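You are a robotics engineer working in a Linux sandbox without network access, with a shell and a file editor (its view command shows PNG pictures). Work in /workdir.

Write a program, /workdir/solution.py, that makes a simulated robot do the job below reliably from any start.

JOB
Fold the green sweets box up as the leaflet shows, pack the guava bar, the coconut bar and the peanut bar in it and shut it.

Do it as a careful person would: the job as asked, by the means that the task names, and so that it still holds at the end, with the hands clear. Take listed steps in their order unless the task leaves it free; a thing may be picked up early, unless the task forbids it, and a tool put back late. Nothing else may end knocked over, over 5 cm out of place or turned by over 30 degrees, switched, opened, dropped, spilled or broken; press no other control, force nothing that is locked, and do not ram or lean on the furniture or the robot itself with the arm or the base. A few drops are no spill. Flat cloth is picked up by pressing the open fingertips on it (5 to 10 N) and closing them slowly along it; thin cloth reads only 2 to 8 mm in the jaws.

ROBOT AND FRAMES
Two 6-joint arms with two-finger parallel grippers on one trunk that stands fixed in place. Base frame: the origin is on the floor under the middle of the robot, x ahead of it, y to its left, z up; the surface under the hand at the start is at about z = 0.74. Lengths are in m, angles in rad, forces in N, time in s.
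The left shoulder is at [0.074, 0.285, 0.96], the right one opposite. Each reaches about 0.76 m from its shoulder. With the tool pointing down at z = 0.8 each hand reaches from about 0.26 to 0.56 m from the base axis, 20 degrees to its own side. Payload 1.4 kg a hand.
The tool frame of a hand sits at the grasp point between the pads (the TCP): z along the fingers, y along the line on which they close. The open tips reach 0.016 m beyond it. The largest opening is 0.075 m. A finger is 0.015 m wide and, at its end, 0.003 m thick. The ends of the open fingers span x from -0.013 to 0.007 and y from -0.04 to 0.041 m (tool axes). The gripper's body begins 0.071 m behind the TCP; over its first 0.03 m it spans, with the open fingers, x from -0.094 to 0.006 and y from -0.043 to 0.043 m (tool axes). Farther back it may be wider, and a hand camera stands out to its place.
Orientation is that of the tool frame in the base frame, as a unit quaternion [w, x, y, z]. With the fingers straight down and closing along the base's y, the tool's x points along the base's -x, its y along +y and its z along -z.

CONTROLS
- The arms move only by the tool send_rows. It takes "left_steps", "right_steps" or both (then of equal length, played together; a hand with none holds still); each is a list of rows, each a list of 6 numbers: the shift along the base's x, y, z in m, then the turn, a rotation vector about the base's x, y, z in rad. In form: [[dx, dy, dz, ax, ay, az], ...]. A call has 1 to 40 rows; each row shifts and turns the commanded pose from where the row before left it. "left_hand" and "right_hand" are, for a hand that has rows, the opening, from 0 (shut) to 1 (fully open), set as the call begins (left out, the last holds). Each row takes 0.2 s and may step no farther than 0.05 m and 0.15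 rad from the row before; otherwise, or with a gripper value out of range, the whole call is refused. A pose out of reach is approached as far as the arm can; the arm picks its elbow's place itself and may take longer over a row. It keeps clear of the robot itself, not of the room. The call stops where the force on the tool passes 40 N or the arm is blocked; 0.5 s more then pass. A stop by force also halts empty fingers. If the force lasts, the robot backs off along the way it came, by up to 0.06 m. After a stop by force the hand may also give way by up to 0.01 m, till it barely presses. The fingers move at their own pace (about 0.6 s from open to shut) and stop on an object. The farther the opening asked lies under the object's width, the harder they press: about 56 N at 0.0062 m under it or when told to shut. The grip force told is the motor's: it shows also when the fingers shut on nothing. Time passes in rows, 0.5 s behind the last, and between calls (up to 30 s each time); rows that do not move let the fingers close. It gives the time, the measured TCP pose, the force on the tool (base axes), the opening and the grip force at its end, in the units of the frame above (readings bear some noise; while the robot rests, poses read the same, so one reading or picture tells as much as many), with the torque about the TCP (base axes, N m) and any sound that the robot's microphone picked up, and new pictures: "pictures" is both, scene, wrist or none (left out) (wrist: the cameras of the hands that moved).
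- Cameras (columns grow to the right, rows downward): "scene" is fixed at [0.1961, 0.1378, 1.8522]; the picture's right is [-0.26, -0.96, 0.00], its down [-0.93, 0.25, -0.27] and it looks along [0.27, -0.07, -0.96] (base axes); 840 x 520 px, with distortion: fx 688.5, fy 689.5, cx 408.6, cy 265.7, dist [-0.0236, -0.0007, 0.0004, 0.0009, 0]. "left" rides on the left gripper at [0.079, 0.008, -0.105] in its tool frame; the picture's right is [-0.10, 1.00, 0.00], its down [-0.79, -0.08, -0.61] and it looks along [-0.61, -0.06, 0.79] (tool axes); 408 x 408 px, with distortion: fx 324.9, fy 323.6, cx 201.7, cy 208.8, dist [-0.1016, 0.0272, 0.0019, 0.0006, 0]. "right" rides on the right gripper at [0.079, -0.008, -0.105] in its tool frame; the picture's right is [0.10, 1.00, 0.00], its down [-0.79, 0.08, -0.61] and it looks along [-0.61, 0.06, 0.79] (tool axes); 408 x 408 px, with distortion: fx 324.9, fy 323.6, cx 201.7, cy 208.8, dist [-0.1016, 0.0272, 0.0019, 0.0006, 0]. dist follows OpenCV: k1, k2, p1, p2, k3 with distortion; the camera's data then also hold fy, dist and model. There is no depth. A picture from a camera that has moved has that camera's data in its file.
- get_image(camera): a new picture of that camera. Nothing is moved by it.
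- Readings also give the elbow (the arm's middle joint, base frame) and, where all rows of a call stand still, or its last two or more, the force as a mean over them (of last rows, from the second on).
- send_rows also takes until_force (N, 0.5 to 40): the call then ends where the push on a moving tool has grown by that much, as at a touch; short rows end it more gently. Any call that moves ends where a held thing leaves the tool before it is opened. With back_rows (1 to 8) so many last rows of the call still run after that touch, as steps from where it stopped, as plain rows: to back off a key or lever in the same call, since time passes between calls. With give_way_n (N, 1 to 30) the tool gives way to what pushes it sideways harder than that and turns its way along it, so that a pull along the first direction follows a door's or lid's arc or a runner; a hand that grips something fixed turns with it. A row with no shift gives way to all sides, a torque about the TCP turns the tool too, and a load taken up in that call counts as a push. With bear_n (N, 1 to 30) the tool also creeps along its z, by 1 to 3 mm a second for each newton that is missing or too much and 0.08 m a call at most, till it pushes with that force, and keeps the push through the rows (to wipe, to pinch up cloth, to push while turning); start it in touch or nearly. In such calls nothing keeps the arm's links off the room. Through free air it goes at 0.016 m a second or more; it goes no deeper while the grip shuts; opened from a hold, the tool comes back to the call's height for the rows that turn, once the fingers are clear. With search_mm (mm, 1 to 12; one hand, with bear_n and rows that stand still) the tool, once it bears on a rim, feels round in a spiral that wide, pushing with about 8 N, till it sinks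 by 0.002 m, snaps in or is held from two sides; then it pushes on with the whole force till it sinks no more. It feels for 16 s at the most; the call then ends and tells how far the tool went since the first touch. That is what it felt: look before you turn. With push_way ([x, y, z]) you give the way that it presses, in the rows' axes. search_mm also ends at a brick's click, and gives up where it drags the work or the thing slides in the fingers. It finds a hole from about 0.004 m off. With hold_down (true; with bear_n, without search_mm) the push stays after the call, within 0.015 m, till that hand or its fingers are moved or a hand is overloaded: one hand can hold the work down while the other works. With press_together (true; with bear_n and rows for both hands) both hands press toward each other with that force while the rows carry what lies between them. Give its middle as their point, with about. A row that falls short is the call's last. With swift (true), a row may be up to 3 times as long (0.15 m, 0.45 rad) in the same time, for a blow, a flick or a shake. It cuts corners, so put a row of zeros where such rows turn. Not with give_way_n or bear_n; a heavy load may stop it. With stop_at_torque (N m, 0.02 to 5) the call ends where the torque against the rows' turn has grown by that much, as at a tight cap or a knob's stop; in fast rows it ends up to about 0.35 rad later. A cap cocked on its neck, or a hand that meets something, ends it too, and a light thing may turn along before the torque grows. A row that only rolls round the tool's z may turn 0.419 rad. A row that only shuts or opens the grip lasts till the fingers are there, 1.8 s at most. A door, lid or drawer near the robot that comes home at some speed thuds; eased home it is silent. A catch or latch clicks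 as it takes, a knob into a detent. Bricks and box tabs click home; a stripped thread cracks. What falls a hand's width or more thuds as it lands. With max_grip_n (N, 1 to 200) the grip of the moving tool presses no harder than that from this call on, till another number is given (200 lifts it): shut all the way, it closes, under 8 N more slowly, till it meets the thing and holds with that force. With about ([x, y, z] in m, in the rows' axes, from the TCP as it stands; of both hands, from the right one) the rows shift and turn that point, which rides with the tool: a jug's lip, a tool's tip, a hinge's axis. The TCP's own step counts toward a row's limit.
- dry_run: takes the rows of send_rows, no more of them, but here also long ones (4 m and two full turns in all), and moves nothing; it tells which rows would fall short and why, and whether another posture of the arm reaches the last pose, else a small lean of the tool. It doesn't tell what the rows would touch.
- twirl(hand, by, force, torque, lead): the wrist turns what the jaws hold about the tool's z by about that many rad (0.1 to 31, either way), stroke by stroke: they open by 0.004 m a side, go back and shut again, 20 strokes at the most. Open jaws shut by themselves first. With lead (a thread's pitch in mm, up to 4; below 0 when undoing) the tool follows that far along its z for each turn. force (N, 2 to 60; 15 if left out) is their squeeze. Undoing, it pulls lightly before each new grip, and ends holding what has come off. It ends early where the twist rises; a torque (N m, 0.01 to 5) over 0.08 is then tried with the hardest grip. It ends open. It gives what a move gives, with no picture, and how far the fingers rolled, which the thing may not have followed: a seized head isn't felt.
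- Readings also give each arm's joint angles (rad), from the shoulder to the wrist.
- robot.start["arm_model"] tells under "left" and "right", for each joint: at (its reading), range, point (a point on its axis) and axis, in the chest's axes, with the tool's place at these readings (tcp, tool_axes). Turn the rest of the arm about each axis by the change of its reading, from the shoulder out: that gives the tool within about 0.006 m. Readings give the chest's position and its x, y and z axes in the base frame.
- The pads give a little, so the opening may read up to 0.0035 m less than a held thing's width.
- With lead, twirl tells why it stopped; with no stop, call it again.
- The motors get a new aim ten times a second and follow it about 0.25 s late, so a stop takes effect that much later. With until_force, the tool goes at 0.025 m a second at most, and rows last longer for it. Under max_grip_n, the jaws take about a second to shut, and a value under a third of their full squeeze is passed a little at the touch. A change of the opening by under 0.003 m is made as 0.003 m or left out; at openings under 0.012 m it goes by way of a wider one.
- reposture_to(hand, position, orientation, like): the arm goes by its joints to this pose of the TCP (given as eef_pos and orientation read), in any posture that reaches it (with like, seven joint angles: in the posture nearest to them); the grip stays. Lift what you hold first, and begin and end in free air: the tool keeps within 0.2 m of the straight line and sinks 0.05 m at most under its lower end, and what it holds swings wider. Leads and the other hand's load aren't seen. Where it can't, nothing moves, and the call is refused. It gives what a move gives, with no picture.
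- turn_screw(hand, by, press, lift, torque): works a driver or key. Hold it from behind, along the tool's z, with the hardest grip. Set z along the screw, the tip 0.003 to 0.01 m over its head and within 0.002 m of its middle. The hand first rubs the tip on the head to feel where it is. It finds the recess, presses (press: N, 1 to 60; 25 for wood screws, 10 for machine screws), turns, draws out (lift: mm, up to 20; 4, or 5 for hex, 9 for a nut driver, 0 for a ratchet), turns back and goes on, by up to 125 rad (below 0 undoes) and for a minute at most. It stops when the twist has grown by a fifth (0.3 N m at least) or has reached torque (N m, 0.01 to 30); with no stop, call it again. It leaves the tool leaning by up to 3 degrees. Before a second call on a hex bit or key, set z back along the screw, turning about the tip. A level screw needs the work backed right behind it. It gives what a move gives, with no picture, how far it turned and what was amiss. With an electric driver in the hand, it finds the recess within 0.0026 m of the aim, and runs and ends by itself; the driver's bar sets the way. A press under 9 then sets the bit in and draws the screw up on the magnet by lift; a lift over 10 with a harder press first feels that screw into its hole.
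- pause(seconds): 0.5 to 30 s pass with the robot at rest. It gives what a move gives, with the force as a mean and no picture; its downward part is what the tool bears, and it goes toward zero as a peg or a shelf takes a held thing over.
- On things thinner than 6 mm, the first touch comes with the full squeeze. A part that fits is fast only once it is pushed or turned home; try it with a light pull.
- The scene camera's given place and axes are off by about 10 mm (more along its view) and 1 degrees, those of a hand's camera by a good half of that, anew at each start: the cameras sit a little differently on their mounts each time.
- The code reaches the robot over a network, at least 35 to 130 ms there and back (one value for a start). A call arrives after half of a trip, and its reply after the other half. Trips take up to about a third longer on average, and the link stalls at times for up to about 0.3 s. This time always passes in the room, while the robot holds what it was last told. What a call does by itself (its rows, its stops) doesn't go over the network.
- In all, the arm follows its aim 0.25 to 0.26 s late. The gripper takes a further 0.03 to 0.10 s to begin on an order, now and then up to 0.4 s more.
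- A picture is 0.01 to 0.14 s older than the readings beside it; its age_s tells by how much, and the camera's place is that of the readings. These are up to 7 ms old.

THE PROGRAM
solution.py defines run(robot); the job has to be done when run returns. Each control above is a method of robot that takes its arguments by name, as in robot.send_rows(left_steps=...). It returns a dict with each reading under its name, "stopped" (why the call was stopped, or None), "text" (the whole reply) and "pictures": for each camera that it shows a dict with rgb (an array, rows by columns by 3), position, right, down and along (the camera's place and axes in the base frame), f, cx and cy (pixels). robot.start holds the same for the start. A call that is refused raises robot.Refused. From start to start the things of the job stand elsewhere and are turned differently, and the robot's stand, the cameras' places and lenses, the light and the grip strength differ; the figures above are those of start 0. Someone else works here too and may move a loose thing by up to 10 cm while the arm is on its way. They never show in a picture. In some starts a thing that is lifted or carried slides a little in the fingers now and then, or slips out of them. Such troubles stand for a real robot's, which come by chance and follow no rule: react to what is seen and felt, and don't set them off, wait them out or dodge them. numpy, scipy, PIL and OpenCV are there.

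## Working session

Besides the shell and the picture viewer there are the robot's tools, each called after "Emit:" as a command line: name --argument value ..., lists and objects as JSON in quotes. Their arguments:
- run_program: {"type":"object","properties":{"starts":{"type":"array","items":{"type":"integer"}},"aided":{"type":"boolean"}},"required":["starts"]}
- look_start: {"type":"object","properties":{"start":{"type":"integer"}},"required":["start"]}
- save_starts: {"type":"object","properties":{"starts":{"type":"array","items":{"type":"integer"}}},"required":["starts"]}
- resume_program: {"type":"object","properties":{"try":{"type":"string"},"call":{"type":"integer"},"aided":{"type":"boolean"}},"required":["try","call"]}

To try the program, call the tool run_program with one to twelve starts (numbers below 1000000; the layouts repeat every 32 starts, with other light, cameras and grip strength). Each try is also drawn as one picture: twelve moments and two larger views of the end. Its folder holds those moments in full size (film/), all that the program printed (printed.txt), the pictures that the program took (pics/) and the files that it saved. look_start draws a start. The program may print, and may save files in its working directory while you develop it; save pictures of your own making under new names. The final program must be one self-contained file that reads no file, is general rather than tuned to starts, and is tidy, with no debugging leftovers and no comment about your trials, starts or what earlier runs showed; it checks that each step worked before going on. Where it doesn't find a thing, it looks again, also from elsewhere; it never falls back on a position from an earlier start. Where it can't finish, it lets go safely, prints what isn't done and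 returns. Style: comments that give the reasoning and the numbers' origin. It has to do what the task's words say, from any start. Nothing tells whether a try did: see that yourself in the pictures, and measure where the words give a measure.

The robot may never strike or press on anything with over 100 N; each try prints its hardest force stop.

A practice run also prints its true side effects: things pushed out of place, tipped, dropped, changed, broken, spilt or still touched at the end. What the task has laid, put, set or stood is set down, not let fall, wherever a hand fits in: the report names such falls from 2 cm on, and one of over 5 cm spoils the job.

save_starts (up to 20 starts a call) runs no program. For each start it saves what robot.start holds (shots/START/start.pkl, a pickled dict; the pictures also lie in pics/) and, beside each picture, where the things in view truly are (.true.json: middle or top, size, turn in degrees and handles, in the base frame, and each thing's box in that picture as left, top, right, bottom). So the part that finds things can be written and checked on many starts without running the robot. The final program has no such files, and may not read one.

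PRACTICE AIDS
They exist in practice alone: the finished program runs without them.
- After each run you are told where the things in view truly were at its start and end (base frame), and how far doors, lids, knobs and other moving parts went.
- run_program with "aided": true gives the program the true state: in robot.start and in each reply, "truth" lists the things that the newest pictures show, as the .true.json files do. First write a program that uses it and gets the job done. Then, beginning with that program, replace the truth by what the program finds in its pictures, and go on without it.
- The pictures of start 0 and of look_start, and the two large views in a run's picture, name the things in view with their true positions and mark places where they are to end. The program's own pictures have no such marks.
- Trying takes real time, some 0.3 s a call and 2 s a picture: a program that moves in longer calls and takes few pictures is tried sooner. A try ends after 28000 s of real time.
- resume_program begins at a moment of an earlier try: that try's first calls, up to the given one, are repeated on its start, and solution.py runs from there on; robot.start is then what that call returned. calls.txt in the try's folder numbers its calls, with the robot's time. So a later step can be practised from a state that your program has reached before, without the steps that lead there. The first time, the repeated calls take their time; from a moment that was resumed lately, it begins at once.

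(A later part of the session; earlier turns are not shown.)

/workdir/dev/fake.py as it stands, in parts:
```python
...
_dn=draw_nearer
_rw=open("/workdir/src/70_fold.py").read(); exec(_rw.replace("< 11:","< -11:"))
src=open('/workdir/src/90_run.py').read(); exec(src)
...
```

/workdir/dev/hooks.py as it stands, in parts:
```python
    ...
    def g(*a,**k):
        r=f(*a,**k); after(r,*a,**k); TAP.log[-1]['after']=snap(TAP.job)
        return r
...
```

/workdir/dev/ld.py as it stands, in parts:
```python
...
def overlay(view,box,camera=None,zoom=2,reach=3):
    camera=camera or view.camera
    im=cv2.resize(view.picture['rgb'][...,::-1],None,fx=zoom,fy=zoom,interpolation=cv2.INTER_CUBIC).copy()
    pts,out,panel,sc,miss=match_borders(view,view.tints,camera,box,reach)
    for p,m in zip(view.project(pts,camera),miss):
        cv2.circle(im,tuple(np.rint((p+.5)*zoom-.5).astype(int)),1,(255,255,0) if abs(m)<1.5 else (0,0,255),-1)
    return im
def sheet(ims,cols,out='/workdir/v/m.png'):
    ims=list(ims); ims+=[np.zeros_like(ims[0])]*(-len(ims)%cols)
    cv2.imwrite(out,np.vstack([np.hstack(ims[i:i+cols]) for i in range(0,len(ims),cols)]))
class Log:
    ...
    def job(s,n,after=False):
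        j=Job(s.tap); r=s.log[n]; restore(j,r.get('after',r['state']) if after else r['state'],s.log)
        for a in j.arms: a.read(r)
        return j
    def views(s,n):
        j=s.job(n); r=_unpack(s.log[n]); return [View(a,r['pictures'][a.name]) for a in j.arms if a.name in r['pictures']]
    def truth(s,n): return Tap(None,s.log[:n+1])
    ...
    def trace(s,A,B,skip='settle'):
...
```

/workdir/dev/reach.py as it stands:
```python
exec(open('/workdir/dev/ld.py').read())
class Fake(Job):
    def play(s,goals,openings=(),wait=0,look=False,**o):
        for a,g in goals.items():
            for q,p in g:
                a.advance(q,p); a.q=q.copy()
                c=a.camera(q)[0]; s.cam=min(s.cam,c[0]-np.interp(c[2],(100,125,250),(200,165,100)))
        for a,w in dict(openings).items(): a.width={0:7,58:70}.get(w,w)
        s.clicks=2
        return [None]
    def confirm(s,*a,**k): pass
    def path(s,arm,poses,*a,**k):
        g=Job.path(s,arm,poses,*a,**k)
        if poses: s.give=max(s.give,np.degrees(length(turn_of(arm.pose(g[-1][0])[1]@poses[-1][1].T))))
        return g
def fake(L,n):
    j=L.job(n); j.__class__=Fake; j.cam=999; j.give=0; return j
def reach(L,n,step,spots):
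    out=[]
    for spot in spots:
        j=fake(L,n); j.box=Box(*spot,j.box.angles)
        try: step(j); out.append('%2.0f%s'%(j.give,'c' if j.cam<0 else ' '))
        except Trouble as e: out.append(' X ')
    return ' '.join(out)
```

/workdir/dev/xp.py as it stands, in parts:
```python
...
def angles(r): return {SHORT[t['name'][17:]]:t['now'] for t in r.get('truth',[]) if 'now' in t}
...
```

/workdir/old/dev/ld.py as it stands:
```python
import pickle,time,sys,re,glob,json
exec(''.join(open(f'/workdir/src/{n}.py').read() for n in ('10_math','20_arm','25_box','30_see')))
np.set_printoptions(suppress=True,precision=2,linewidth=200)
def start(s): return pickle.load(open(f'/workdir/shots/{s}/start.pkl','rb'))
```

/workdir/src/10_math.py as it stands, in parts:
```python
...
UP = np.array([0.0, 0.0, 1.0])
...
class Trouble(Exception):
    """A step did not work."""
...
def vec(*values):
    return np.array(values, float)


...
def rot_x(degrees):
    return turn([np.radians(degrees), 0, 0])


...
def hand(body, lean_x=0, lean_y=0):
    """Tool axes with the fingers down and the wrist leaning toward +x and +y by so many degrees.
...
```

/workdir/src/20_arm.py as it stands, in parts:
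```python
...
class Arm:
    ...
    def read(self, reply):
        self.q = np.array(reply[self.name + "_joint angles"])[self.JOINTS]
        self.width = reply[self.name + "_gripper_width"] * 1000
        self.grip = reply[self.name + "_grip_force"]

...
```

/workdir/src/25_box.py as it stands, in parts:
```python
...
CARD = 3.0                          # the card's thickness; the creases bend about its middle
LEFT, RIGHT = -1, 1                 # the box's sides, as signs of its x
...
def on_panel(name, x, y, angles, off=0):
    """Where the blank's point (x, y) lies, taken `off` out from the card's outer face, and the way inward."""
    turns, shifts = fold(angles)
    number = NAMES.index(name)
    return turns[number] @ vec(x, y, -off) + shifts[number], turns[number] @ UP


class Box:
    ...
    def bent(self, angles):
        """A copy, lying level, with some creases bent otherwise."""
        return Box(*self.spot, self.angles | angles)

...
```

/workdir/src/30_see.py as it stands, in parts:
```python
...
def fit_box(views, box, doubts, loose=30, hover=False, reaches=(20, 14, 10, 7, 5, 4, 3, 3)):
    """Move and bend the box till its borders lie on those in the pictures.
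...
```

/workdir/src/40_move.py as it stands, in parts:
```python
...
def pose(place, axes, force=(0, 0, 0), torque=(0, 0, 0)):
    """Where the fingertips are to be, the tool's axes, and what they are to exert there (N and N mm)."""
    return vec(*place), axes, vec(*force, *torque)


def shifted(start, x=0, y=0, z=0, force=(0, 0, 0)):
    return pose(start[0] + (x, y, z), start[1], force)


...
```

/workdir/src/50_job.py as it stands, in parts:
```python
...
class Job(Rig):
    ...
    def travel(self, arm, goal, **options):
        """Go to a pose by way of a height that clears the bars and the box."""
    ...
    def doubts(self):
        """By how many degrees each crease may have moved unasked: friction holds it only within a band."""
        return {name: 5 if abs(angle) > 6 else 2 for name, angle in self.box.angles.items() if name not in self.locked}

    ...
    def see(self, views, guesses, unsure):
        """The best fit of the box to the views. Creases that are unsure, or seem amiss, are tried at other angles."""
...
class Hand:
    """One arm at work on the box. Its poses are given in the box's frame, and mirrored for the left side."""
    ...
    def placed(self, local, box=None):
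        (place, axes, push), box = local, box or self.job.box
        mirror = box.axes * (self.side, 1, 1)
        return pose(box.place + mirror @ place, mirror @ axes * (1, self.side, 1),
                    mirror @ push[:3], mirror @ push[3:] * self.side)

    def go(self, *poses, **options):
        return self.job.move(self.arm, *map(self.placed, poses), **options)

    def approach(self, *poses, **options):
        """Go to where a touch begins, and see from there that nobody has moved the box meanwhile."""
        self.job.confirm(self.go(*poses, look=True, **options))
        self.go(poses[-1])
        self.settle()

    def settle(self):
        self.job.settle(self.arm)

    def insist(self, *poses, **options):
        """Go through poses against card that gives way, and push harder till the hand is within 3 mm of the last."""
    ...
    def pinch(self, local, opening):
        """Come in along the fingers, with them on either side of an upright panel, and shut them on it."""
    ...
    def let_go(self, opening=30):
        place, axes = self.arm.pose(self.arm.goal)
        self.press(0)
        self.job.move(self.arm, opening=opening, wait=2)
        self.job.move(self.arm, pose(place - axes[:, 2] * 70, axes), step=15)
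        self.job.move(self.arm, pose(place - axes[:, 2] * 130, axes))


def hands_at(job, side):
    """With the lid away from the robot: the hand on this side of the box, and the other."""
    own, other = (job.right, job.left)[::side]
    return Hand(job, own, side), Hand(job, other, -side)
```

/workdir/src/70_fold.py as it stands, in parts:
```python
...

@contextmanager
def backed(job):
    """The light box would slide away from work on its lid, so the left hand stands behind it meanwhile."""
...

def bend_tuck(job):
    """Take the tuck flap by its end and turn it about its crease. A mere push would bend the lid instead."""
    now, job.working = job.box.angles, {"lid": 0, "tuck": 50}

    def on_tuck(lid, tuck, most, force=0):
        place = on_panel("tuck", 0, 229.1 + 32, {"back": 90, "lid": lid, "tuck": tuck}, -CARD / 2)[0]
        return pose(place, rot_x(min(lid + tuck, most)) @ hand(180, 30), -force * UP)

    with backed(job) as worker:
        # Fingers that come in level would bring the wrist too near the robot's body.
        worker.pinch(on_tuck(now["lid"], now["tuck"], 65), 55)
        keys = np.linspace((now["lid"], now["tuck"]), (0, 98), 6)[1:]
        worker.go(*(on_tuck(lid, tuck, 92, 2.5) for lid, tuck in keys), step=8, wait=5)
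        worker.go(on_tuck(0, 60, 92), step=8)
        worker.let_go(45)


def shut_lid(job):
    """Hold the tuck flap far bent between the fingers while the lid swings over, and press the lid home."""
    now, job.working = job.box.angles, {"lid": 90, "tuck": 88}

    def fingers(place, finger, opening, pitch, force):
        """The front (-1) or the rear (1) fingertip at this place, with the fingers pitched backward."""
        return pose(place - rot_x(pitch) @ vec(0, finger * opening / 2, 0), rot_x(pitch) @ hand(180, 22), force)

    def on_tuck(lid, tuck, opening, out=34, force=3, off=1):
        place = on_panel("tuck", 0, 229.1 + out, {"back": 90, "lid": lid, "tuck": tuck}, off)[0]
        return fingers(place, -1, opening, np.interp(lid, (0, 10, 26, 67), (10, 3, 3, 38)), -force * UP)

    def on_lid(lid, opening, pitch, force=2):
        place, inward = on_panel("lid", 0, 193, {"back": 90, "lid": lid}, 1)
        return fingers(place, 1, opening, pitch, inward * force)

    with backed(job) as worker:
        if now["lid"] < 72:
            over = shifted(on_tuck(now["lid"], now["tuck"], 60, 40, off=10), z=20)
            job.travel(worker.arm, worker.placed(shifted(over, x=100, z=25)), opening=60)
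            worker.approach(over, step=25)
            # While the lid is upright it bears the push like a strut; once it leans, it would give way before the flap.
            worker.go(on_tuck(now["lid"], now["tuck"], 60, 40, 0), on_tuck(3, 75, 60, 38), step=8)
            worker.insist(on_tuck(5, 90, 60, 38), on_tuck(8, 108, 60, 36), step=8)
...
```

```bash
cd /workdir && dev/x <<'E'
L=Log('074_start93')
ims=[]
for LL,n in ((L,558),(Log('067_start93'),504),(Log('067_start93'),539)):
    j=LL.job(n,True); T=LL.truth(n); vs=LL.views(n)
    b=j.box.bent({'lid':T.A['lid'],'tuck':T.A['tuck']})
    f=fit_box(vs,b,j.doubts()); g=fit_box(vs,j.box,j.doubts())
    print(n,f.score,f.seen,f.missing,f.box.angles['tuck'],'|',g.score,g.seen,g.missing,g.box.angles['tuck'])
    ims+=[cv2.resize(overlay(v,f.box),(540,540)) for v in vs]
sheet(ims[:4],2)
E
```

```text
558 243 459 35 34.8 | 239 459 31 134.08555010443823
504 250 472 26 43.62783606943406 | 252 472 26 43.596088336045476
539 241 478 57 46.755230150465884 | 237 477 60 47.30857966126217
```

View /workdir/v/m.png

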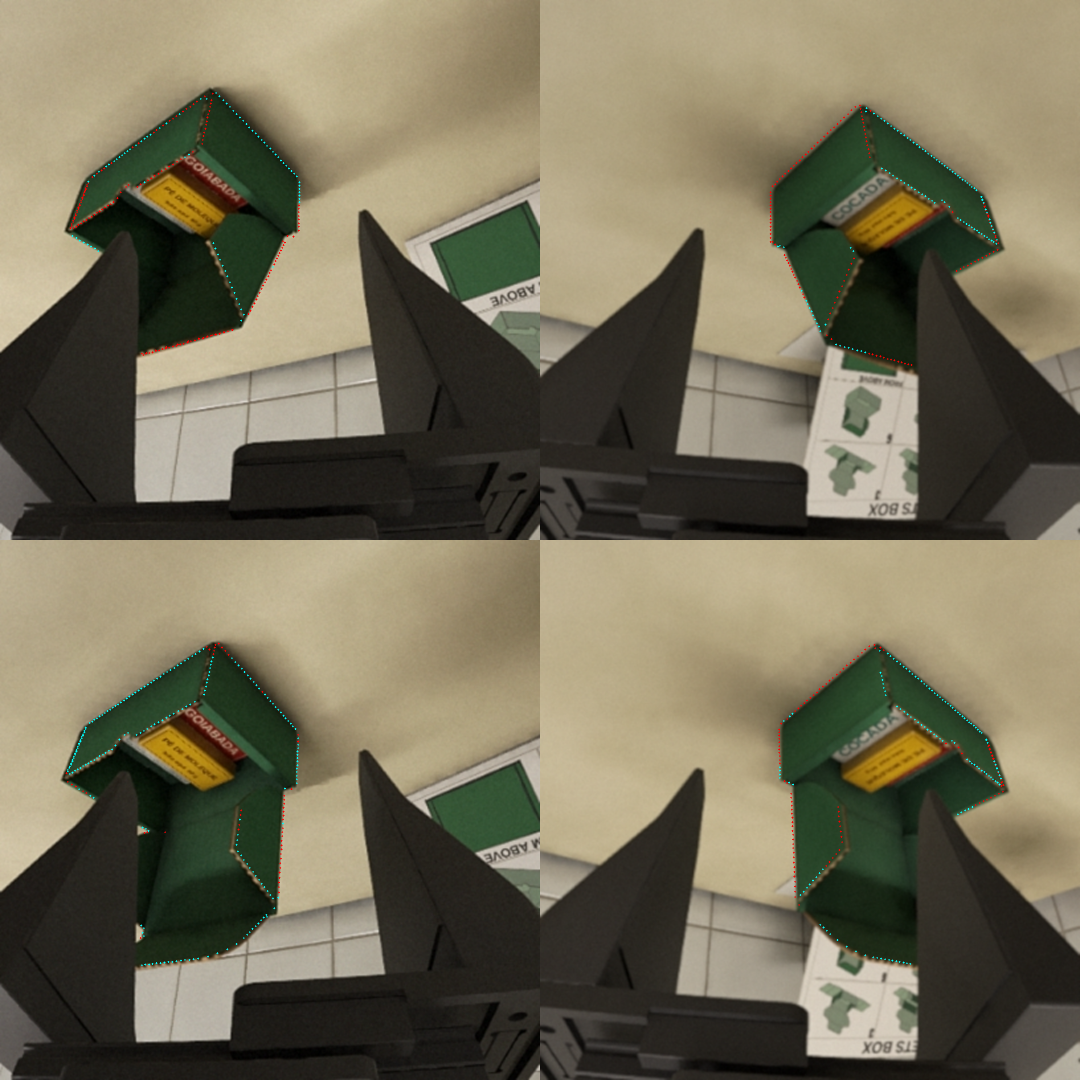

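```bash
cd /workdir && dev/e <<'E'
rep('''for angle in range(-20, 125, step)]:''','''for angle in range(-20, 101, step)]:''')
rep('''                    best = trial if trial.score > best.score + 3 else best
''','''                    if trial.score > best.score + 3 and trial.box.angles[crease] < 115:     # no crease rests beyond
                        best = trial
''')
rep('''            over = shifted(on_tuck(now["lid"], now["tuck"], 60, 40, off=10), z=20)
''','''            first = now["lid"], min(now["tuck"], 45)
            over = shifted(on_tuck(*first, 60, 40, off=10), z=20)
''')
rep('''on_tuck(now["lid"], now["tuck"], 60, 40, 0), on_tuck(3''','''on_tuck(*first, 60, 40, 0), on_tuck(3''')
rep('''(lid < 30 and tuck > 40)''','''(lid < 30 and tuck > 33)''')
E
dev/x <<'E'
for run,ns in (('074_start93',(558,582,600)),('067_start92',(637,653,675,690))):
    L=Log(run)
    for n in ns:
        j=L.job(n); T=L.truth(n); vs=L.views(n); j.box=j.box.bent({'tuck':min(j.box.angles['tuck'],50)})
        f=j.see(vs,(j.box.bent(j.working),j.box),j.working)
        print(run,n,j.working,'%.0f %.0f true %.0f %.0f'%(f.box.angles['lid'],f.box.angles['tuck'],T.A['lid'],T.A['tuck']),f.seen,f.missing)
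E
```

```text
074_start93 558 {'lid': 0, 'tuck': 50} 24 50 true 24 35 457 46
074_start93 582 {'lid': 90, 'tuck': 88} 26 50 true 24 37 429 71
074_start93 600 {'lid': 90, 'tuck': 88} 25 2 true 24 38 391 78
067_start92 637 {'lid': 0, 'tuck': 50} 41 20 true 38 27 371 90
067_start92 653 {'lid': 0, 'tuck': 50} 39 20 true 39 27 451 33
067_start92 675 {'lid': 0, 'tuck': 50} 39 20 true 39 28 448 40
067_start92 690 {'lid': 0, 'tuck': 50} 39 20 true 39 28 449 36
```

Emit:
resume_program --try "067_start93" --call 539 --aided true

```text
start 93: the program ran to its end; ended at 1605 s after 191 calls; force stops 0; side effects: none; picture: runs/075_start93/film.png
truly, at the start (base frame, m): green sweets box middle [0.297, -0.135, 0.741], turned -105.0 degrees; guava bar middle [0.426, 0.093, 0.748], turned -13.0 degrees; green sweets box inside top [0.301, -0.136, 0.743], turned -105.0 degrees; coconut bar middle [0.266, -0.376, 0.748], turned 171.0 degrees; peanut bar middle [0.352, 0.306, 0.748], turned -66.0 degrees; green sweets box right back ear middle [0.353, -0.259, 0.741], turned to 0.0 degrees (shut 90.0, open 0.0); green sweets box right outer wall middle [0.267, -0.246, 0.741], turned to -0.0 degrees (shut 90.0, open 0.0); green sweets box right wall top middle [0.258, -0.28, 0.741], turned to 0.0 degrees (shut 90.0, open 0.0); green sweets box right inner wall middle [0.249, -0.313, 0.741], turned to 0.0 degrees (shut 90.0, open 0.0); green sweets box back wall middle [0.382, -0.158, 0.741], turned to -0.0 degrees (shut 90.0, open 0.0); green sweets box right front ear middle [0.186, -0.214, 0.741], turned to -0.0 degrees (shut 90.0, open 0.0); green sweets box right lid wing middle [0.441, -0.273, 0.741], turned to 0.0 degrees (shut 90.0, open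 0.0); green sweets box front wall middle [0.212, -0.112, 0.741], turned to 0.0 degrees (shut 90.0, open 0.0); green sweets box lid middle [0.466, -0.181, 0.741], turned to -0.0 degrees (shut 90.0, open 0.0); green sweets box left front ear middle [0.241, -0.011, 0.741], turned to -0.0 degrees (shut 90.0, open 0.0); green sweets box left inner wall middle [0.345, 0.043, 0.741], turned to 0.0 degrees (shut 90.0, open 0.0)
truly, at the end (base frame, m): green sweets box middle [0.435, -0.023, 0.741], turned -87.0 degrees; guava bar middle [0.436, 0.006, 0.751], turned 4.0 degrees; green sweets box inside top [0.439, -0.023, 0.743], turned -87.0 degrees; coconut bar middle [0.442, -0.045, 0.751], turned -176.0 degrees; peanut bar middle [0.441, -0.021, 0.768], turned 3.0 degrees; green sweets box right lid wing middle [0.455, -0.095, 0.848], turned to 88.6 degrees (shut 90.0, open 0.0); green sweets box right wall top middle [0.439, -0.104, 0.805], turned to 82.0 degrees (shut 90.0, open 0.0); green sweets box right outer wall middle [0.439, -0.107, 0.773], turned to 89.6 degrees (shut 90.0, open 0.0); green sweets box right inner wall middle [0.439, -0.1, 0.774], turned to 97.2 degrees (shut 90.0, open 0.0); green sweets box left lid wing middle [0.447, 0.05, 0.848], turned to 89.4 degrees (shut 90.0, open 0.0); green sweets box tuck flap middle [0.431, -0.024, 0.923], turned to 34.2 degrees (shut 90.0, open 0.0); leaflet middle [0.678, 0.319, 0.873], turned -81.0 degrees; green sweets box left wall top middle [0.431, 0.057, 0.805], turned to 81.1 degrees (shut 90.0, open 0.0); green sweets box left outer wall middle [0.431, 0.06, 0.773], turned to 89.6 degrees (shut 90.0, open 0.0); green sweets box left inner wall middle [0.431, 0.053, 0.775], turned to 98.2 degrees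 (shut 90.0, open 0.0)
truly, parts that move: green sweets box right back ear turns from 90 (shut) to 0 (open) degrees: 0 at the start, 0 to 0 on the way, 0 at the end; green sweets box right outer wall turns from 90 (shut) to 0 (open) degrees: -0 at the start, -0 to 89.6 on the way, 89.6 at the end; green sweets box right wall top turns from 90 (shut) to 0 (open) degrees: 0 at the start, 0 to 82 on the way, 82 at the end; green sweets box right inner wall turns from 90 (shut) to 0 (open) degrees: 0 at the start, 0 to 97.4 on the way, 97.2 at the end; green sweets box back wall turns from 90 (shut) to 0 (open) degrees: -0 at the start, -0 to 91.2 on the way, 89.3 at the end; green sweets box right front ear turns from 90 (shut) to 0 (open) degrees: -0 at the start, -0 to -0 on the way, -0 at the end; green sweets box right lid wing turns from 90 (shut) to 0 (open) degrees: 0 at the start, 0 to 88.9 on the way, 88.6 at the end; green sweets box front wall turns from 90 (shut) to 0 (open) degrees: 0 at the start, 0 to 90.9 on the way, 90.5 at the end
[(1225.2, 1225.2), ([0.3086, 0.1609, 0.9477], [0.3088, 0.1605, 0.9479])]
troubles 0 | Stopped: it did not work to shut the lid. Not done: shut the box.
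```

```bash
cd /workdir; cat runs/075_start93/full.txt | cut -c1-100; dev/x <<'E'
L=Log('075_start93'); L.trace(566,612)
E
```

```text
(446/60) shut lid 563 t1268 421,-25,-92 d11,1,-0 F91 B90 L24 T50!34 RFE90 RBE90 RW89 RO90 RT82 RI97 
(416/84) shut lid 593 t1321 404,-24,-87 d9,0,0 L54 T38
shut lid 613 t1367 410,-25,-87 d12,-1,-0 L22 T33
shut lid 634 t1410 416,-24,-88 d11,-0,-1
shut lid 654 t1454 422,-24,-87 d11,0,-0
shut lid 675 t1498 429,-24,-87 d11,-1,-0
shut lid 696 t1541 439,-23,-87 d12,0,-0
shut lid 722 t1589 447,-24,-87 d12,-1,-0
Stopped: it did not work to shut the lid. Not done: shut the box.
calls 730 t 1604.8
566 backed:6 box 410,-26,-92,0,0  
567 backed:7 L -10,67,11 g -10,68,16 F 1,4,-1 w0  
568 settle:11 L -10,69,16 g -10,68,16 F -0,1,-1 w0  
569 shut_lid:20 R 101,11,237 g 100,10,237 F 1,-3,-2 w60  
570 shut_lid:21 R 1,10,213 g -0,10,212 F 4,-4,-2 w60  
571 shut_lid:21 R 3,11,209 g 0,10,212 F -2,3,1 w60  
572 settle:11 R 1,10,212 g 0,10,212 F 1,1,-1 w60  
573 shut_lid:23 R 5,38,178 g 0,44,188 F 0,-2,-1 w60 L28 T37  
574 insist:2 R 4,27,157 g -0,38,162 F -1,1,2 w60 L39 box 414,-26,-91,0,0  
575 insist:9 R 0,38,158 g -0,38,162 F 2,-4,-1 w60 L35  
576 insist:9 R -2,41,160 g -0,38,162 F 2,-1,-1 w60  
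577 insist:9 R -3,41,160 g -0,38,162 F 1,-3,-1 w60  
578 insist:9 R -1,39,158 g -0,38,162 F 2,-3,-1 w60  
579 insist:2 R 3,20,144 g 0,24,151 F -2,5,0 w42 L42  
580 insist:9 R -2,24,150 g 0,24,151 F -2,2,0 w42 L38  
581 insist:2 R 2,5,130 g 0,9,136 F -3,5,1 w31 L51  
582 insist:9 R 0,9,135 g 0,9,136 F -2,3,-1 w31 L48  
583 insist:2 R 6,-30,82 g 0,-26,82 F 1,-2,7 w31 L87  
584 insist:9 R 4,-30,82 g 0,-26,82 F 1,-1,5 w31  
585 insist:9 R 4,-30,82 g 0,-26,82 F 2,-3,7 w31  
586 insist:9 R 1,-29,83 g 0,-26,82 F 0,-1,3 w31  
587 insist:9 R 0,-29,82 g 0,-26,82 F 0,-1,3 w31  
588 shut_lid:30 R 1,-40,82 g -0,-35,82 F 2,-2,4 w50 T34 box 395,-24,-87,0,0  
589 shut_lid:33 R 4,-52,72 g -0,-47,67 F 2,-5,11 w60 T37  
590 shut_lid:34 R -0,-46,95 g -0,-42,92 F -0,-1,-2 w60 L74  
591 shut_lid:35 R 40,-61,144 g 40,-60,140 F -2,2,0 w60 L54  
592 backed:10 L -159,71,113 g -160,70,110 F -1,5,0 w0  
593 look:10 L -172,-91,196 g -172,-95,190 F -1,2,1 w75 R 177,-85,194 g 177,-85,190 F -1,3,2 w75  
594 backed:5 L -160,73,113 g -160,70,110 F 0,0,-0 w0  
595 backed:6 L -110,81,43 g -110,78,41 F -1,-2,1 w0  
596 backed:6 L -110,79,40 g -110,78,41 F 0,4,-2 w0  
597 backed:7 L -10,69,16 g -10,68,16 F 0,4,-4 w0  
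598 pinch:3 R 68,-169,172 g 65,-168,174 F 0,-0,1 w55  
599 pinch:4 R 36,-123,152 g 35,-120,152 F 0,-0,2 w55  
600 pinch:4 R 38,-123,149 g 35,-121,152 F 2,0,2 w55  
601 settle:11 R 35,-120,153 g 35,-121,152 F 1,-1,2 w55  
602 pinch:5 R -2,-65,128 g -0,-66,126 F 0,-2,1 w55  
604 settle:11 R -0,-66,124 g -0,-66,126 F -1,1,-0 w55  
605 pinch:7 R -1,-65,127 g -0,-66,126 F 0,-0,-0 w2 L62 T5 box 398,-23,-87,0,0  
606 bend_tuck:12 R -3,22,174 g -0,25,170 F 1,-3,2 w2 L6 T81 box 399,-23,-87,2,1  
607 bend_tuck:13 R -0,26,189 g -0,29,190 F 0,-1,-3 w2 T56  
608 press:2  
609 let_go:3 R -0,26,190 g -0,29,190 F -0,0,-3 w44 L21 T39 box 399,-23,-87,0,0  
610 let_go:4 R 35,-25,225 g 35,-24,220 F -1,3,-1 w44 T33  
611 let_go:5 R 63,-70,251 g 65,-69,246 F -0,1,1 w44  
612 backed:10 L -158,74,115 g -160,70,110 F 0,2,-1 w0  
```

```bash
cd /workdir && dev/x <<'E'
for run,A,B in (('073_start92',592,607),('075_start93',578,588),('067_start92',589,603),('067_start94',520,531)):
    L=Log(run); print(run,' '.join('%d:%.1f/%.1f'%(n,L.log[n]['right_gripper_width']*1000,L.log[n]['right_grip_force']) for n in range(A,B)))
E
dev/e <<'E'
rep('''    def on_tuck(lid, tuck, opening, out=34, force=3, off=1):
        place = on_panel("tuck", 0, 229.1 + out, {"back": 90, "lid": lid, "tuck": tuck}, off)[0]
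        return fingers(place, -1, opening, np.interp(lid, (0, 10, 26, 67), (10, 3, 3, 38)), -force * UP)
''','''    def on_tuck(lid, tuck, opening, out=34, force=3, off=1):
        """A lid that has been shut before leans forward from the first, and so do the way and the push."""
        lean = max(0, now["lid"]) * np.interp(tuck, (90, 128), (1, 0))
        place = on_panel("tuck", 0, 229.1 + out, {"back": 90, "lid": lid + lean, "tuck": tuck}, off)[0]
        return fingers(place, -1, opening, np.interp(lid, (0, 10, 26, 67), (10, 3, 3, 38)), rot_x(lean) @ UP * -force)
''')
rep('''first = now["lid"], min(now["tuck"], 45)''','''first = min(0, now["lid"]), min(now["tuck"], 45)''')
rep('''pose((10, 68, 16), hand(90, 58))''','''pose((10, 68, 28), hand(90, 58))''')
E
```

```text
073_start92 592:59.7/0.5 593:41.6/0.0 594:41.6/0.4 595:41.6/0.7 596:31.4/3.4 597:31.4/3.3 598:31.4/2.5 599:31.4/2.7 600:31.4/2.8 601:31.4/2.7 602:31.4/3.8 603:31.4/3.4 604:31.0/1.4 605:31.0/1.1 606:31.0/1.5
075_start93 578:60.0/0.3 579:41.9/0.0 580:41.9/0.0 581:31.0/0.0 582:31.0/0.1 583:30.7/0.0 584:30.7/0.1 585:30.7/0.0 586:30.9/0.1 587:30.9/0.0
067_start92 589:59.7/0.9 590:43.6/0.5 591:43.6/0.7 592:43.6/0.7 593:38.9/2.0 594:38.9/2.6 595:38.9/1.9 596:38.9/2.4 597:38.9/2.4 598:38.9/1.5 599:38.9/0.1 600:38.6/0.0 601:38.9/0.2 602:38.6/0.1
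067_start94 520:59.8/0.5 521:43.9/0.8 522:37.5/2.6 523:37.5/2.4 524:37.5/3.3 525:37.5/2.7 526:37.5/3.1 527:37.5/3.3 528:37.5/2.3 529:37.5/1.9 530:37.3/1.6
```

Emit:
resume_program --try "067_start93" --call 539 --aided true

```text
start 93: the program ran to its end; ended at 1528 s after 156 calls; force stops 0; side effects: none; picture: runs/076_start93/film.png
truly, at the start (base frame, m): green sweets box middle [0.297, -0.135, 0.741], turned -105.0 degrees; guava bar middle [0.426, 0.093, 0.748], turned -13.0 degrees; green sweets box inside top [0.301, -0.136, 0.743], turned -105.0 degrees; coconut bar middle [0.266, -0.376, 0.748], turned 171.0 degrees; peanut bar middle [0.352, 0.306, 0.748], turned -66.0 degrees; green sweets box right back ear middle [0.353, -0.259, 0.741], turned to 0.0 degrees (shut 90.0, open 0.0); green sweets box right outer wall middle [0.267, -0.246, 0.741], turned to -0.0 degrees (shut 90.0, open 0.0); green sweets box right wall top middle [0.258, -0.28, 0.741], turned to 0.0 degrees (shut 90.0, open 0.0); green sweets box right inner wall middle [0.249, -0.313, 0.741], turned to 0.0 degrees (shut 90.0, open 0.0); green sweets box back wall middle [0.382, -0.158, 0.741], turned to -0.0 degrees (shut 90.0, open 0.0); green sweets box right front ear middle [0.186, -0.214, 0.741], turned to -0.0 degrees (shut 90.0, open 0.0); green sweets box right lid wing middle [0.441, -0.273, 0.741], turned to 0.0 degrees (shut 90.0, open 0.0); green sweets box front wall middle [0.212, -0.112, 0.741], turned to 0.0 degrees (shut 90.0, open 0.0); green sweets box lid middle [0.466, -0.181, 0.741], turned to -0.0 degrees (shut 90.0, open 0.0); green sweets box left front ear middle [0.241, -0.011, 0.741], turned to -0.0 degrees (shut 90.0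, open 0.0); green sweets box left inner wall middle [0.345, 0.043, 0.741], turned to 0.0 degrees (shut 90.0, open 0.0)
truly, at the end (base frame, m): green sweets box middle [0.401, -0.034, 0.741], turned -102.0 degrees; guava bar middle [0.409, -0.006, 0.751], turned -11.0 degrees; green sweets box inside top [0.405, -0.035, 0.743], turned -102.0 degrees; coconut bar middle [0.402, -0.058, 0.751], turned 169.0 degrees; peanut bar middle [0.409, -0.034, 0.768], turned -11.0 degrees; green sweets box right lid wing middle [0.4, -0.108, 0.847], turned to 88.7 degrees (shut 90.0, open 0.0); green sweets box right wall top middle [0.384, -0.113, 0.805], turned to 82.0 degrees (shut 90.0, open 0.0); green sweets box right outer wall middle [0.383, -0.116, 0.773], turned to 89.6 degrees (shut 90.0, open 0.0); green sweets box right inner wall middle [0.385, -0.109, 0.774], turned to 97.3 degrees (shut 90.0, open 0.0); green sweets box tuck flap middle [0.393, -0.033, 0.921], turned to 33.5 degrees (shut 90.0, open 0.0); leaflet middle [0.678, 0.319, 0.873], turned -81.0 degrees; green sweets box lid middle [0.436, -0.042, 0.855], turned to 23.2 degrees (shut 90.0, open 0.0); green sweets box left lid wing middle [0.43, 0.033, 0.847], turned to 89.4 degrees (shut 90.0, open 0.0); green sweets box left wall top middle [0.418, 0.044, 0.805], turned to 81.0 degrees (shut 90.0, open 0.0); green sweets box left outer wall middle [0.418, 0.047, 0.773], turned to 89.6 degrees (shut 90.0, open 0.0); green sweets box left inner wall middle [0.417, 0.041, 0.775], turned to 98.2 degrees (shut 90.0, open 0.0)
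truly, parts that move: green sweets box right back ear turns from 90 (shut) to 0 (open) degrees: 0 at the start, 0 to 0 on the way, 0 at the end; green sweets box right outer wall turns from 90 (shut) to 0 (open) degrees: -0 at the start, -0 to 89.6 on the way, 89.6 at the end; green sweets box right wall top turns from 90 (shut) to 0 (open) degrees: 0 at the start, 0 to 82 on the way, 82 at the end; green sweets box right inner wall turns from 90 (shut) to 0 (open) degrees: 0 at the start, 0 to 97.4 on the way, 97.3 at the end; green sweets box back wall turns from 90 (shut) to 0 (open) degrees: -0 at the start, -0 to 91.2 on the way, 89.3 at the end; green sweets box right front ear turns from 90 (shut) to 0 (open) degrees: -0 at the start, -0 to -0 on the way, -0 at the end; green sweets box right lid wing turns from 90 (shut) to 0 (open) degrees: 0 at the start, 0 to 88.9 on the way, 88.7 at the end; green sweets box front wall turns from 90 (shut) to 0 (open) degrees: 0 at the start, 0 to 91 on the way, 90.6 at the end
[(1225.2, 1225.2), ([0.3086, 0.1609, 0.9477], [0.3088, 0.1605, 0.9479])]
troubles 4 | Stopped: it did not work to shut the lid. Not done: shut the box.
```

```bash
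cd /workdir; cat runs/076_start93/full.txt | cut -c1-100; dev/x <<'E'
L=Log('076_start93'); L.trace(568,592)
E
```

```text
shut lid 560 t1266 421,-25,-92 d12,0,0 F91 B90 L23 T50!34 RFE90 RBE90 RW89 RO90 RT82 RI97 LFE90 LBE9
(422/95) shut lid 595 t1322 410,-26,-99 d12,0,-0 L53 T51!40
(405/69) shut lid 615 t1364 408,-32,-102 d10,-0,-1 L24 T31
(410/70) shut lid 643 t1411 411,-35,-102 d10,-1,-0
Trouble on the way to shut the lid: the left hand cannot reach [511.  55.  53.].
(416/71) shut lid 655 t1437 411,-34,-102 d10,-0,-0
Trouble on the way to shut the lid: the left hand cannot reach [511.  57.  53.].
(409/76) shut lid 667 t1463 411,-35,-102 d10,-1,-0
Trouble on the way to shut the lid: the left hand cannot reach [511.  56.  53.].
(417/76) shut lid 679 t1489 411,-34,-102 d10,-0,-0
Trouble on the way to shut the lid: the left hand cannot reach [511.  56.  53.].
(404/75) shut lid 689 t1513 412,-35,-102 d11,-1,-0
Stopped: it did not work to shut the lid. Not done: shut the box.
calls 695 t 1527.6
569 settle:11 L -9,68,29 g -10,68,28 F -1,3,0 w0 box 409,-25,-92,0,0  
570 shut_lid:22 R 99,9,243 g 100,9,240 F 1,-2,-1 w60  
571 shut_lid:23 R 0,7,218 g -0,9,215 F 3,-3,-1 w60  
572 shut_lid:23 R 0,8,215 g 0,9,215 F -3,4,1 w60  
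573 shut_lid:25 R 2,-4,158 g -0,-1,161 F 0,2,1 w60 L40 T53  
574 insist:2 R 3,10,147 g -0,18,149 F 1,-2,1 w60 L47 box 418,-25,-91,0,0  
575 insist:9 R 1,15,148 g -0,18,149 F 2,-5,0 w60 T50  
576 insist:9 R -2,22,151 g -0,18,149 F 1,-1,2 w60  
577 insist:9 R -1,22,151 g -0,18,149 F -0,-2,0 w60  
578 insist:9 R -0,21,150 g -0,18,149 F 1,-0,1 w60  
579 insist:2 R 1,19,146 g -0,15,145 F 0,0,1 w42 L44  
580 insist:9 R 1,16,143 g -0,15,145 F -2,2,1 w42  
581 insist:2 R 3,4,127 g 0,9,136 F -2,4,1 w31 L54  
582 insist:9 R -3,12,138 g 0,9,136 F 0,1,-1 w31 L46  
583 insist:9 R -3,12,138 g 0,9,136 F -2,2,1 w31  
584 insist:9 R -1,9,136 g 0,9,136 F -0,-0,-1 w31  
585 insist:2 R 5,-29,83 g 0,-26,82 F 0,-2,7 w31 L87 T40  
586 insist:9 R 5,-30,82 g 0,-26,82 F 2,-1,6 w31  
587 insist:9 R 4,-30,83 g 0,-26,82 F 2,-1,6 w31  
588 insist:9 R 3,-29,83 g 0,-26,82 F 0,-1,4 w31  
589 insist:9 R 3,-29,83 g 0,-26,82 F 3,-3,6 w31  
590 shut_lid:32 R -2,-38,83 g -0,-35,82 F 0,-0,2 w50 T35 box 399,-26,-99,0,0  
591 shut_lid:35 R 4,-51,71 g -0,-47,67 F 1,-3,10 w59 T39  
592 shut_lid:36 R -1,-44,96 g -0,-42,92 F -0,-0,-1 w60 L73  
```

```bash
cd /workdir && python - <<'E'
import re
p='src/70_fold.py'; s=open(p).read()
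s=s[:s.index('@contextmanager\ndef backed')]+'''def bend_tuck(job):
    """Take the tuck flap by its end and turn it about its crease. A mere push would bend the lid instead."""
    worker, now = Hand(job, job.right), job.box.angles
    job.working = {"lid": 0, "tuck": 50}

    def on_tuck(lid, tuck, most, force=0):
        place = on_panel("tuck", 0, 229.1 + 32, {"back": 90, "lid": lid, "tuck": tuck}, -CARD / 2)[0]
        return pose(place, rot_x(min(lid + tuck, most)) @ hand(180, 30), -force * UP)

    # Fingers that come in level would bring the wrist too near the robot's body.
    worker.pinch(on_tuck(now["lid"], now["tuck"], 65), 55)
    keys = np.linspace((now["lid"], now["tuck"]), (0, 98), 6)[1:]
    worker.go(*(on_tuck(lid, tuck, 92, 2.5) for lid, tuck in keys), step=8, wait=5)
    worker.go(on_tuck(0, 60, 92), step=8)
    worker.let_go(45)


def shut_lid(job):
    """Hold the tuck flap far bent between the fingers while the lid swings over, and press the lid home."""
    (worker, backstop), first = hands_at(job, RIGHT), job.box.angles["lid"]
    job.working = {"lid": 90, "tuck": 88}

    def fingers(place, finger, opening, pitch, force):
        """The front (-1) or the rear (1) fingertip at this place, with the fingers pitched backward."""
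        return pose(place - rot_x(pitch) @ vec(0, finger * opening / 2, 0), rot_x(pitch) @ hand(180, 22), force)

    def on_tuck(lid, tuck, opening, out=34, force=3, off=1):
        """A lid that has been down before leans from the first, and so do the way and the push."""
        lean = max(0, first) * np.interp(tuck, (90, 128), (1, 0.2 if lid < 30 else 0))
        place = on_panel("tuck", 0, 229.1 + out, {"back": 90, "lid": lid + lean, "tuck": tuck}, off)[0]
        pitch = np.interp(lid, (0, 10, 26, 67), (10, 3, 3, 38))
        return fingers(place, -1, opening, pitch, rot_x(lean) @ UP * -force)

    def on_lid(lid, opening, pitch, force=2):
        place, inward = on_panel("lid", 0, 193, {"back": 90, "lid": lid}, 1)
        return fingers(place, 1, opening, pitch, inward * force)

    # The light box would slide away from the push on the flap, so the other hand stands behind it.
    behind, aside = pose((10, 68, 40), hand(90, 58)), pose((160, 70, 110), hand(90, 40, -10))
    job.travel(backstop.arm, backstop.placed(aside), opening=0)
    backstop.approach(shifted(behind, 100, 10, 25))
    backstop.go(shifted(behind, y=9), behind, step=12)
    backstop.settle()

    if first < 72:
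        start = min(0, first), min(job.box.angles["tuck"], 45)
        over = shifted(on_tuck(*start, 60, 40, off=10), z=20)
        job.travel(worker.arm, worker.placed(shifted(over, x=100, z=25)), opening=60)
        worker.approach(over, step=25)
        # The push aims at the lid's crease, so that the lid bears it like a strut and only the flap gives way.
        worker.go(on_tuck(*start, 60, 40, 0), on_tuck(3, 75, 60, 38), step=8)
        worker.insist(on_tuck(5, 90, 60, 38), on_tuck(8, 108, 60, 36), step=8)
        worker.insist(on_tuck(14, 118, 42), opening=42, step=8)
        # 110 degrees take the flap's edge past the front wall; the rest allows for fingers that sit too high.
        worker.insist(on_tuck(24, 128, 31), opening=31, step=8)
        if worker.arm.grip < 0.8:       # the bent flap pushes back with about 3 N
            raise Trouble("the tuck flap is not between the fingers")
        # The fingers may open only when the flap's edge is down behind the front wall.
        worker.insist(*(on_tuck(lid, 128, 31) for lid in (36, 44, 52, 60, 68)), step=7)
        worker.go(on_lid(70, 50, 22, 4), opening=50, step=6, ramp=8)
    else:
        job.travel(worker.arm, worker.placed(on_lid(55, 60, 8, 0)), opening=60)
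    worker.go(on_lid(78, 60, 8), on_lid(90, 60, 0), on_lid(90, 60, 0, 8), opening=60, step=6)
    worker.go(*(on_lid(lid, 60, 0, 0) for lid in (90, 84, 70)), step=4)
    worker.go(pose((40, -60, 140), hand(180, 22)))
    backstop.go(shifted(behind, y=9), shifted(behind, 100, 10, 25), aside, step=20)


'''
open(p,'w').write(s)
E
dev/e <<'E'
rep('from contextlib import contextmanager, suppress','from contextlib import suppress')
rep('''        lid, tuck = job.box.angles["lid"], job.box.angles["tuck"]
        (shut_lid if (lid > 72 and tuck > 70) or (lid < 30 and tuck > 33) else bend_tuck)(job)
''','''        (bend_tuck if job.box.angles["lid"] < 15 and job.box.angles["tuck"] < 36 else shut_lid)(job)
''')
E
dev/x <<'E'
exec(open('dev/reach.py').read())
L=Log('067_start93')
for n in (504,539):
  for yaw in (-102,-96,-90,-84,-78):
    def st(j):
        for a in j.arms: a.grip=3
        shut_lid(j)
    print(n,yaw,reach(L,n,st,[(x,y,yaw) for x in (375,408,432) for y in (-60,-20,20)]))
E
```

```text
504 -102  0   0   0   0   0   1   X   X   X 
504 -96  0   0   0   0   0   1   0   1   X 
504 -90  0   0   0   0   0   2   0   2   X 
504 -84  0   0   0   0   0   4   3   4   X 
504 -78  0   0   0   3   3   5   5   6   X 
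539 -102  0   0   0   0   0   1   X   X   X 
539 -96  0   0   0   0   0   0   0   0   X 
539 -90  0   0   0   0   0   0   0   0   2 
539 -84  0   0   0   0   0   0   0   0   4 
539 -78  0   0   0   0   0   1   2   3   5 
```

Emit:
resume_program --try "067_start93" --call 539 --aided true

```text
start 93: the program ran to its end; ended at 1339 s after 76 calls; force stops 0; side effects: none; picture: runs/077_start93/film.png
truly, at the start (base frame, m): green sweets box middle [0.297, -0.135, 0.741], turned -105.0 degrees; guava bar middle [0.426, 0.093, 0.748], turned -13.0 degrees; green sweets box inside top [0.301, -0.136, 0.743], turned -105.0 degrees; coconut bar middle [0.266, -0.376, 0.748], turned 171.0 degrees; peanut bar middle [0.352, 0.306, 0.748], turned -66.0 degrees; green sweets box right back ear middle [0.353, -0.259, 0.741], turned to 0.0 degrees (shut 90.0, open 0.0); green sweets box right outer wall middle [0.267, -0.246, 0.741], turned to -0.0 degrees (shut 90.0, open 0.0); green sweets box right wall top middle [0.258, -0.28, 0.741], turned to 0.0 degrees (shut 90.0, open 0.0); green sweets box right inner wall middle [0.249, -0.313, 0.741], turned to 0.0 degrees (shut 90.0, open 0.0); green sweets box back wall middle [0.382, -0.158, 0.741], turned to -0.0 degrees (shut 90.0, open 0.0); green sweets box right front ear middle [0.186, -0.214, 0.741], turned to -0.0 degrees (shut 90.0, open 0.0); green sweets box right lid wing middle [0.441, -0.273, 0.741], turned to 0.0 degrees (shut 90.0, open 0.0); green sweets box front wall middle [0.212, -0.112, 0.741], turned to 0.0 degrees (shut 90.0, open 0.0); green sweets box lid middle [0.466, -0.181, 0.741], turned to -0.0 degrees (shut 90.0, open 0.0); green sweets box left front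 ear middle [0.241, -0.011, 0.741], turned to -0.0 degrees (shut 90.0, open 0.0); green sweets box left inner wall middle [0.345, 0.043, 0.741], turned to 0.0 degrees (shut 90.0, open 0.0)
truly, at the end (base frame, m): green sweets box middle [0.428, -0.019, 0.741], turned -84.0 degrees; green sweets box left wall top middle [0.419, 0.06, 0.805], turned to 81.1 degrees (shut 90.0, open 0.0); green sweets box right wall top middle [0.437, -0.099, 0.805], turned to 82.1 degrees (shut 90.0, open 0.0); green sweets box left outer wall middle [0.419, 0.064, 0.773], turned to 89.6 degrees (shut 90.0, open 0.0); green sweets box left lid wing middle [0.421, 0.053, 0.779], turned to 89.5 degrees (shut 90.0, open 0.0); green sweets box left inner wall middle [0.42, 0.057, 0.775], turned to 98.1 degrees (shut 90.0, open 0.0); green sweets box right outer wall middle [0.437, -0.102, 0.773], turned to 89.6 degrees (shut 90.0, open 0.0); green sweets box right lid wing middle [0.437, -0.091, 0.779], turned to 89.1 degrees (shut 90.0, open 0.0); green sweets box right inner wall middle [0.437, -0.095, 0.774], turned to 97.2 degrees (shut 90.0, open 0.0); green sweets box lid middle [0.429, -0.019, 0.802], turned to 91.5 degrees (shut 90.0, open 0.0); green sweets box front wall middle [0.372, -0.026, 0.773], turned to 89.4 degrees (shut 90.0, open 0.0); green sweets box tuck flap middle [0.375, -0.025, 0.772], turned to 88.1 degrees (shut 90.0, open 0.0); green sweets box back wall middle [0.484, -0.013, 0.773], turned to 90.9 degrees (shut 90.0, open 0.0); leaflet middle [0.678, 0.319, 0.873], turned -81.0 degrees
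truly, parts that move: green sweets box right back ear turns from 90 (shut) to 0 (open) degrees: 0 at the start, 0 to 0 on the way, 0 at the end; green sweets box right outer wall turns from 90 (shut) to 0 (open) degrees: -0 at the start, -0 to 89.6 on the way, 89.6 at the end; green sweets box right wall top turns from 90 (shut) to 0 (open) degrees: 0 at the start, 0 to 82.1 on the way, 82.1 at the end; green sweets box right inner wall turns from 90 (shut) to 0 (open) degrees: 0 at the start, 0 to 97.4 on the way, 97.2 at the end; green sweets box back wall turns from 90 (shut) to 0 (open) degrees: -0 at the start, -0 to 91.2 on the way, 90.9 at the end; green sweets box right front ear turns from 90 (shut) to 0 (open) degrees: -0 at the start, -0 to -0 on the way, -0 at the end; green sweets box right lid wing turns from 90 (shut) to 0 (open) degrees: 0 at the start, 0 to 89.1 on the way, 89.1 at the end; green sweets box front wall turns from 90 (shut) to 0 (open) degrees: 0 at the start, 0 to 90.9 on the way, 89.4 at the end
[(1225.2, 1225.2), ([0.3086, 0.1609, 0.9477], [0.3088, 0.1605, 0.9479])]
troubles 0 | The box is folded, packed and shut.
```

```bash
cd /workdir; cat runs/077_start93/full.txt | cut -c1-100; dev/x <<'E'
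L=Log('077_start93'); L.trace(544,614)
E
```

```text
shut lid 579 t1280 428,-24,-86 d12,-0,-0 F91 B91 L52 T50 RFE90 RBE90 RW89 RO90 RT82 RI97 LFE90 LBE90
599 STOP insist:2 stopped in row 1 (right hand): the held thing left the tool; the commanded pose is
shut lid 615 t1339 440,-19,-84 d12,0,0 L92 T88
The box is folded, packed and shut.
calls 615 t 1338.9
546 settle:11 L -109,78,62 g -110,78,65 F 0,5,-1 w0 box 404,-23,-91,0,0  
547 shut_lid:24 L -11,68,37 g -10,68,40 F -0,4,-2 w0  
548 settle:11 L -10,69,41 g -10,68,40 F 0,5,-1 w0  
549 shut_lid:30 R 98,-38,199 g 100,-37,195 F 1,-3,-1 w60  
550 shut_lid:31 R -0,-37,173 g -0,-37,170 F 3,-1,-1 w60  
551 shut_lid:31 R -2,-36,174 g -0,-37,170 F -2,2,0 w60  
554 settle:11 R 0,-37,170 g -0,-37,170 F -0,-1,-0 w60  
555 shut_lid:33 R 3,-26,116 g -0,-32,115 F 1,-1,0 w60 L55 T72 box 408,-23,-89,0,0  
556 insist:2 R 3,-10,121 g -0,-4,124 F 1,-3,-1 w60 T82  
557 insist:9 R 1,-7,124 g -0,-4,124 F 0,-3,1 w60 L52  
558 insist:9 R 0,-5,126 g -0,-4,124 F 0,-2,2 w60  
559 insist:2 R 2,-10,125 g -0,-2,127 F 1,-4,1 w42 box 411,-24,-88,0,0  
560 insist:9 R 2,-9,127 g -0,-2,127 F 3,-6,-0 w42  
561 insist:9 R 1,-7,129 g -0,-2,127 F 0,-3,2 w42  
562 insist:9 R 2,-6,129 g -0,-2,127 F 1,-3,1 w43 T86  
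563 insist:9 R 1,-4,128 g -0,-2,127 F -0,-1,3 w43 T91  
564 insist:2 R 2,-12,124 g 0,-2,125 F -1,-1,3 w31 box 414,-24,-87,0,0  
565 insist:9 R 2,-11,124 g 0,-2,125 F 1,-4,2 w31  
566 insist:9 R 2,-10,124 g 0,-2,125 F 2,-5,1 w31  
567 insist:9 R 2,-7,124 g 0,-2,125 F 1,-5,2 w31 T95  
568 insist:9 R 2,-5,125 g 0,-2,125 F 1,-5,2 w31 T101  
569 insist:2 R 7,-36,72 g 0,-26,82 F -0,-1,2 w31 L82 T71 box 417,-24,-87,0,0  
570 insist:9 R -0,-32,78 g 0,-26,82 F 2,-3,0 w31 T76  
571 insist:9 R -5,-29,82 g 0,-26,82 F 1,-4,0 w31 box 419,-24,-87,0,0  
572 insist:9 R -5,-28,83 g 0,-26,82 F 2,-5,2 w31  
573 insist:9 R -3,-28,83 g 0,-26,82 F -1,-3,-0 w31  
574 shut_lid:42 R 7,-48,75 g -0,-35,82 F 1,-1,0 w50 T63  
575 shut_lid:45 R 5,-50,73 g -0,-47,67 F 1,-2,8 w60 L86 T47  
576 shut_lid:46 R -3,-39,98 g -0,-42,92 F -1,1,-2 w60 L70  
577 shut_lid:47 R 38,-57,145 g 40,-60,140 F -2,3,1 w60 L52 T50 box 417,-25,-87,0,0  
578 shut_lid:48 L -159,75,113 g -160,70,110 F 0,4,-1 w0  
579 look:10 L -170,-90,195 g -170,-93,190 F 0,2,0 w75 R 173,-84,196 g 173,-87,190 F -0,1,-0 w75  
580 shut_lid:22 L -158,72,112 g -160,70,110 F -0,-2,-0 w0  
581 shut_lid:23 L -110,80,69 g -110,78,65 F -0,0,0 w0  
582 shut_lid:23 L -110,81,67 g -110,78,65 F 0,-0,1 w0  
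583 settle:11 L -110,78,66 g -110,78,65 F -1,-1,0 w0  
584 shut_lid:24 L -12,66,37 g -10,68,40 F 1,4,-3 w0  
585 settle:11 L -10,67,39 g -10,68,40 F 1,2,-2 w0  
586 shut_lid:30 R 98,-42,187 g 100,-44,184 F 2,-2,-2 w60  
587 shut_lid:31 R -1,-43,164 g -0,-44,159 F 1,-1,0 w60  
588 shut_lid:31 R -2,-42,164 g -0,-44,159 F -0,0,1 w60  
590 settle:11 R 1,-44,158 g -0,-44,159 F -1,1,-0 w60  
591 shut_lid:33 R 2,-29,103 g -0,-36,104 F 1,-4,1 w60 L58 T78 box 420,-24,-86,0,0  
592 insist:2 R 4,-14,112 g -0,-7,119 F 2,-6,0 w60 L54 T88  
593 insist:9 R 3,-8,117 g -0,-7,119 F -1,-1,0 w60 L51 T94  
594 insist:9 R 2,-7,117 g -0,-7,119 F 3,-4,0 w60  
595 insist:2 R 3,-10,121 g -0,-4,124 F 1,-4,1 w42 L47 T101 box 422,-24,-85,0,0  
596 insist:9 R 3,-10,121 g -0,-4,124 F 2,-6,1 w42  
597 insist:9 R 2,-8,124 g -0,-4,124 F 1,-3,1 w42  
598 insist:9 R 2,-6,124 g -0,-4,124 F -0,-2,1 w42 T104  
599 insist:2 R 2,-7,123 g -0,-3,123 F -0,0,1 w30 T119 STOP 
600 insist:2 R 2,-8,122 g -0,-3,123 F -1,0,3 w30  
601 insist:9 R 2,-7,122 g -0,-3,123 F 2,-3,2 w30  
602 insist:9 R 2,-7,122 g -0,-3,123 F 2,-3,2 w30  
603 insist:9 R 2,-7,122 g -0,-3,123 F 1,-4,1 w30  
604 insist:9 R 2,-6,123 g -0,-3,123 F 2,-4,1 w29  
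605 insist:2 R 7,-37,67 g 0,-26,82 F 0,0,3 w31 L84 T95 box 425,-25,-84,0,0  
606 insist:9 R 3,-32,72 g 0,-26,82 F 1,-3,1 w31  
607 insist:9 R -1,-26,77 g 0,-26,82 F 2,-5,0 w31 L81 T98 box 431,-20,-85,0,0  
608 insist:9 R -3,-22,85 g 0,-26,82 F 3,-6,0 w31 L77 T105 box 433,-19,-85,0,0  
609 insist:9 R -3,-22,85 g 0,-26,82 F 0,-2,-1 w31  
610 shut_lid:42 R 4,-45,69 g -0,-35,82 F -0,1,1 w50 L84 T95 box 430,-20,-84,0,0  
611 shut_lid:45 R 5,-50,65 g -0,-47,67 F -0,-3,9 w60 L92 T88  
612 shut_lid:46 R 1,-41,90 g -0,-42,92 F 1,-0,-2 w60  
613 shut_lid:47 R 39,-59,139 g 40,-60,140 F -1,3,0 w60  
614 shut_lid:48 L -161,71,105 g -160,70,110 F 0,4,-1 w0 box 428,-19,-84,0,0  
```

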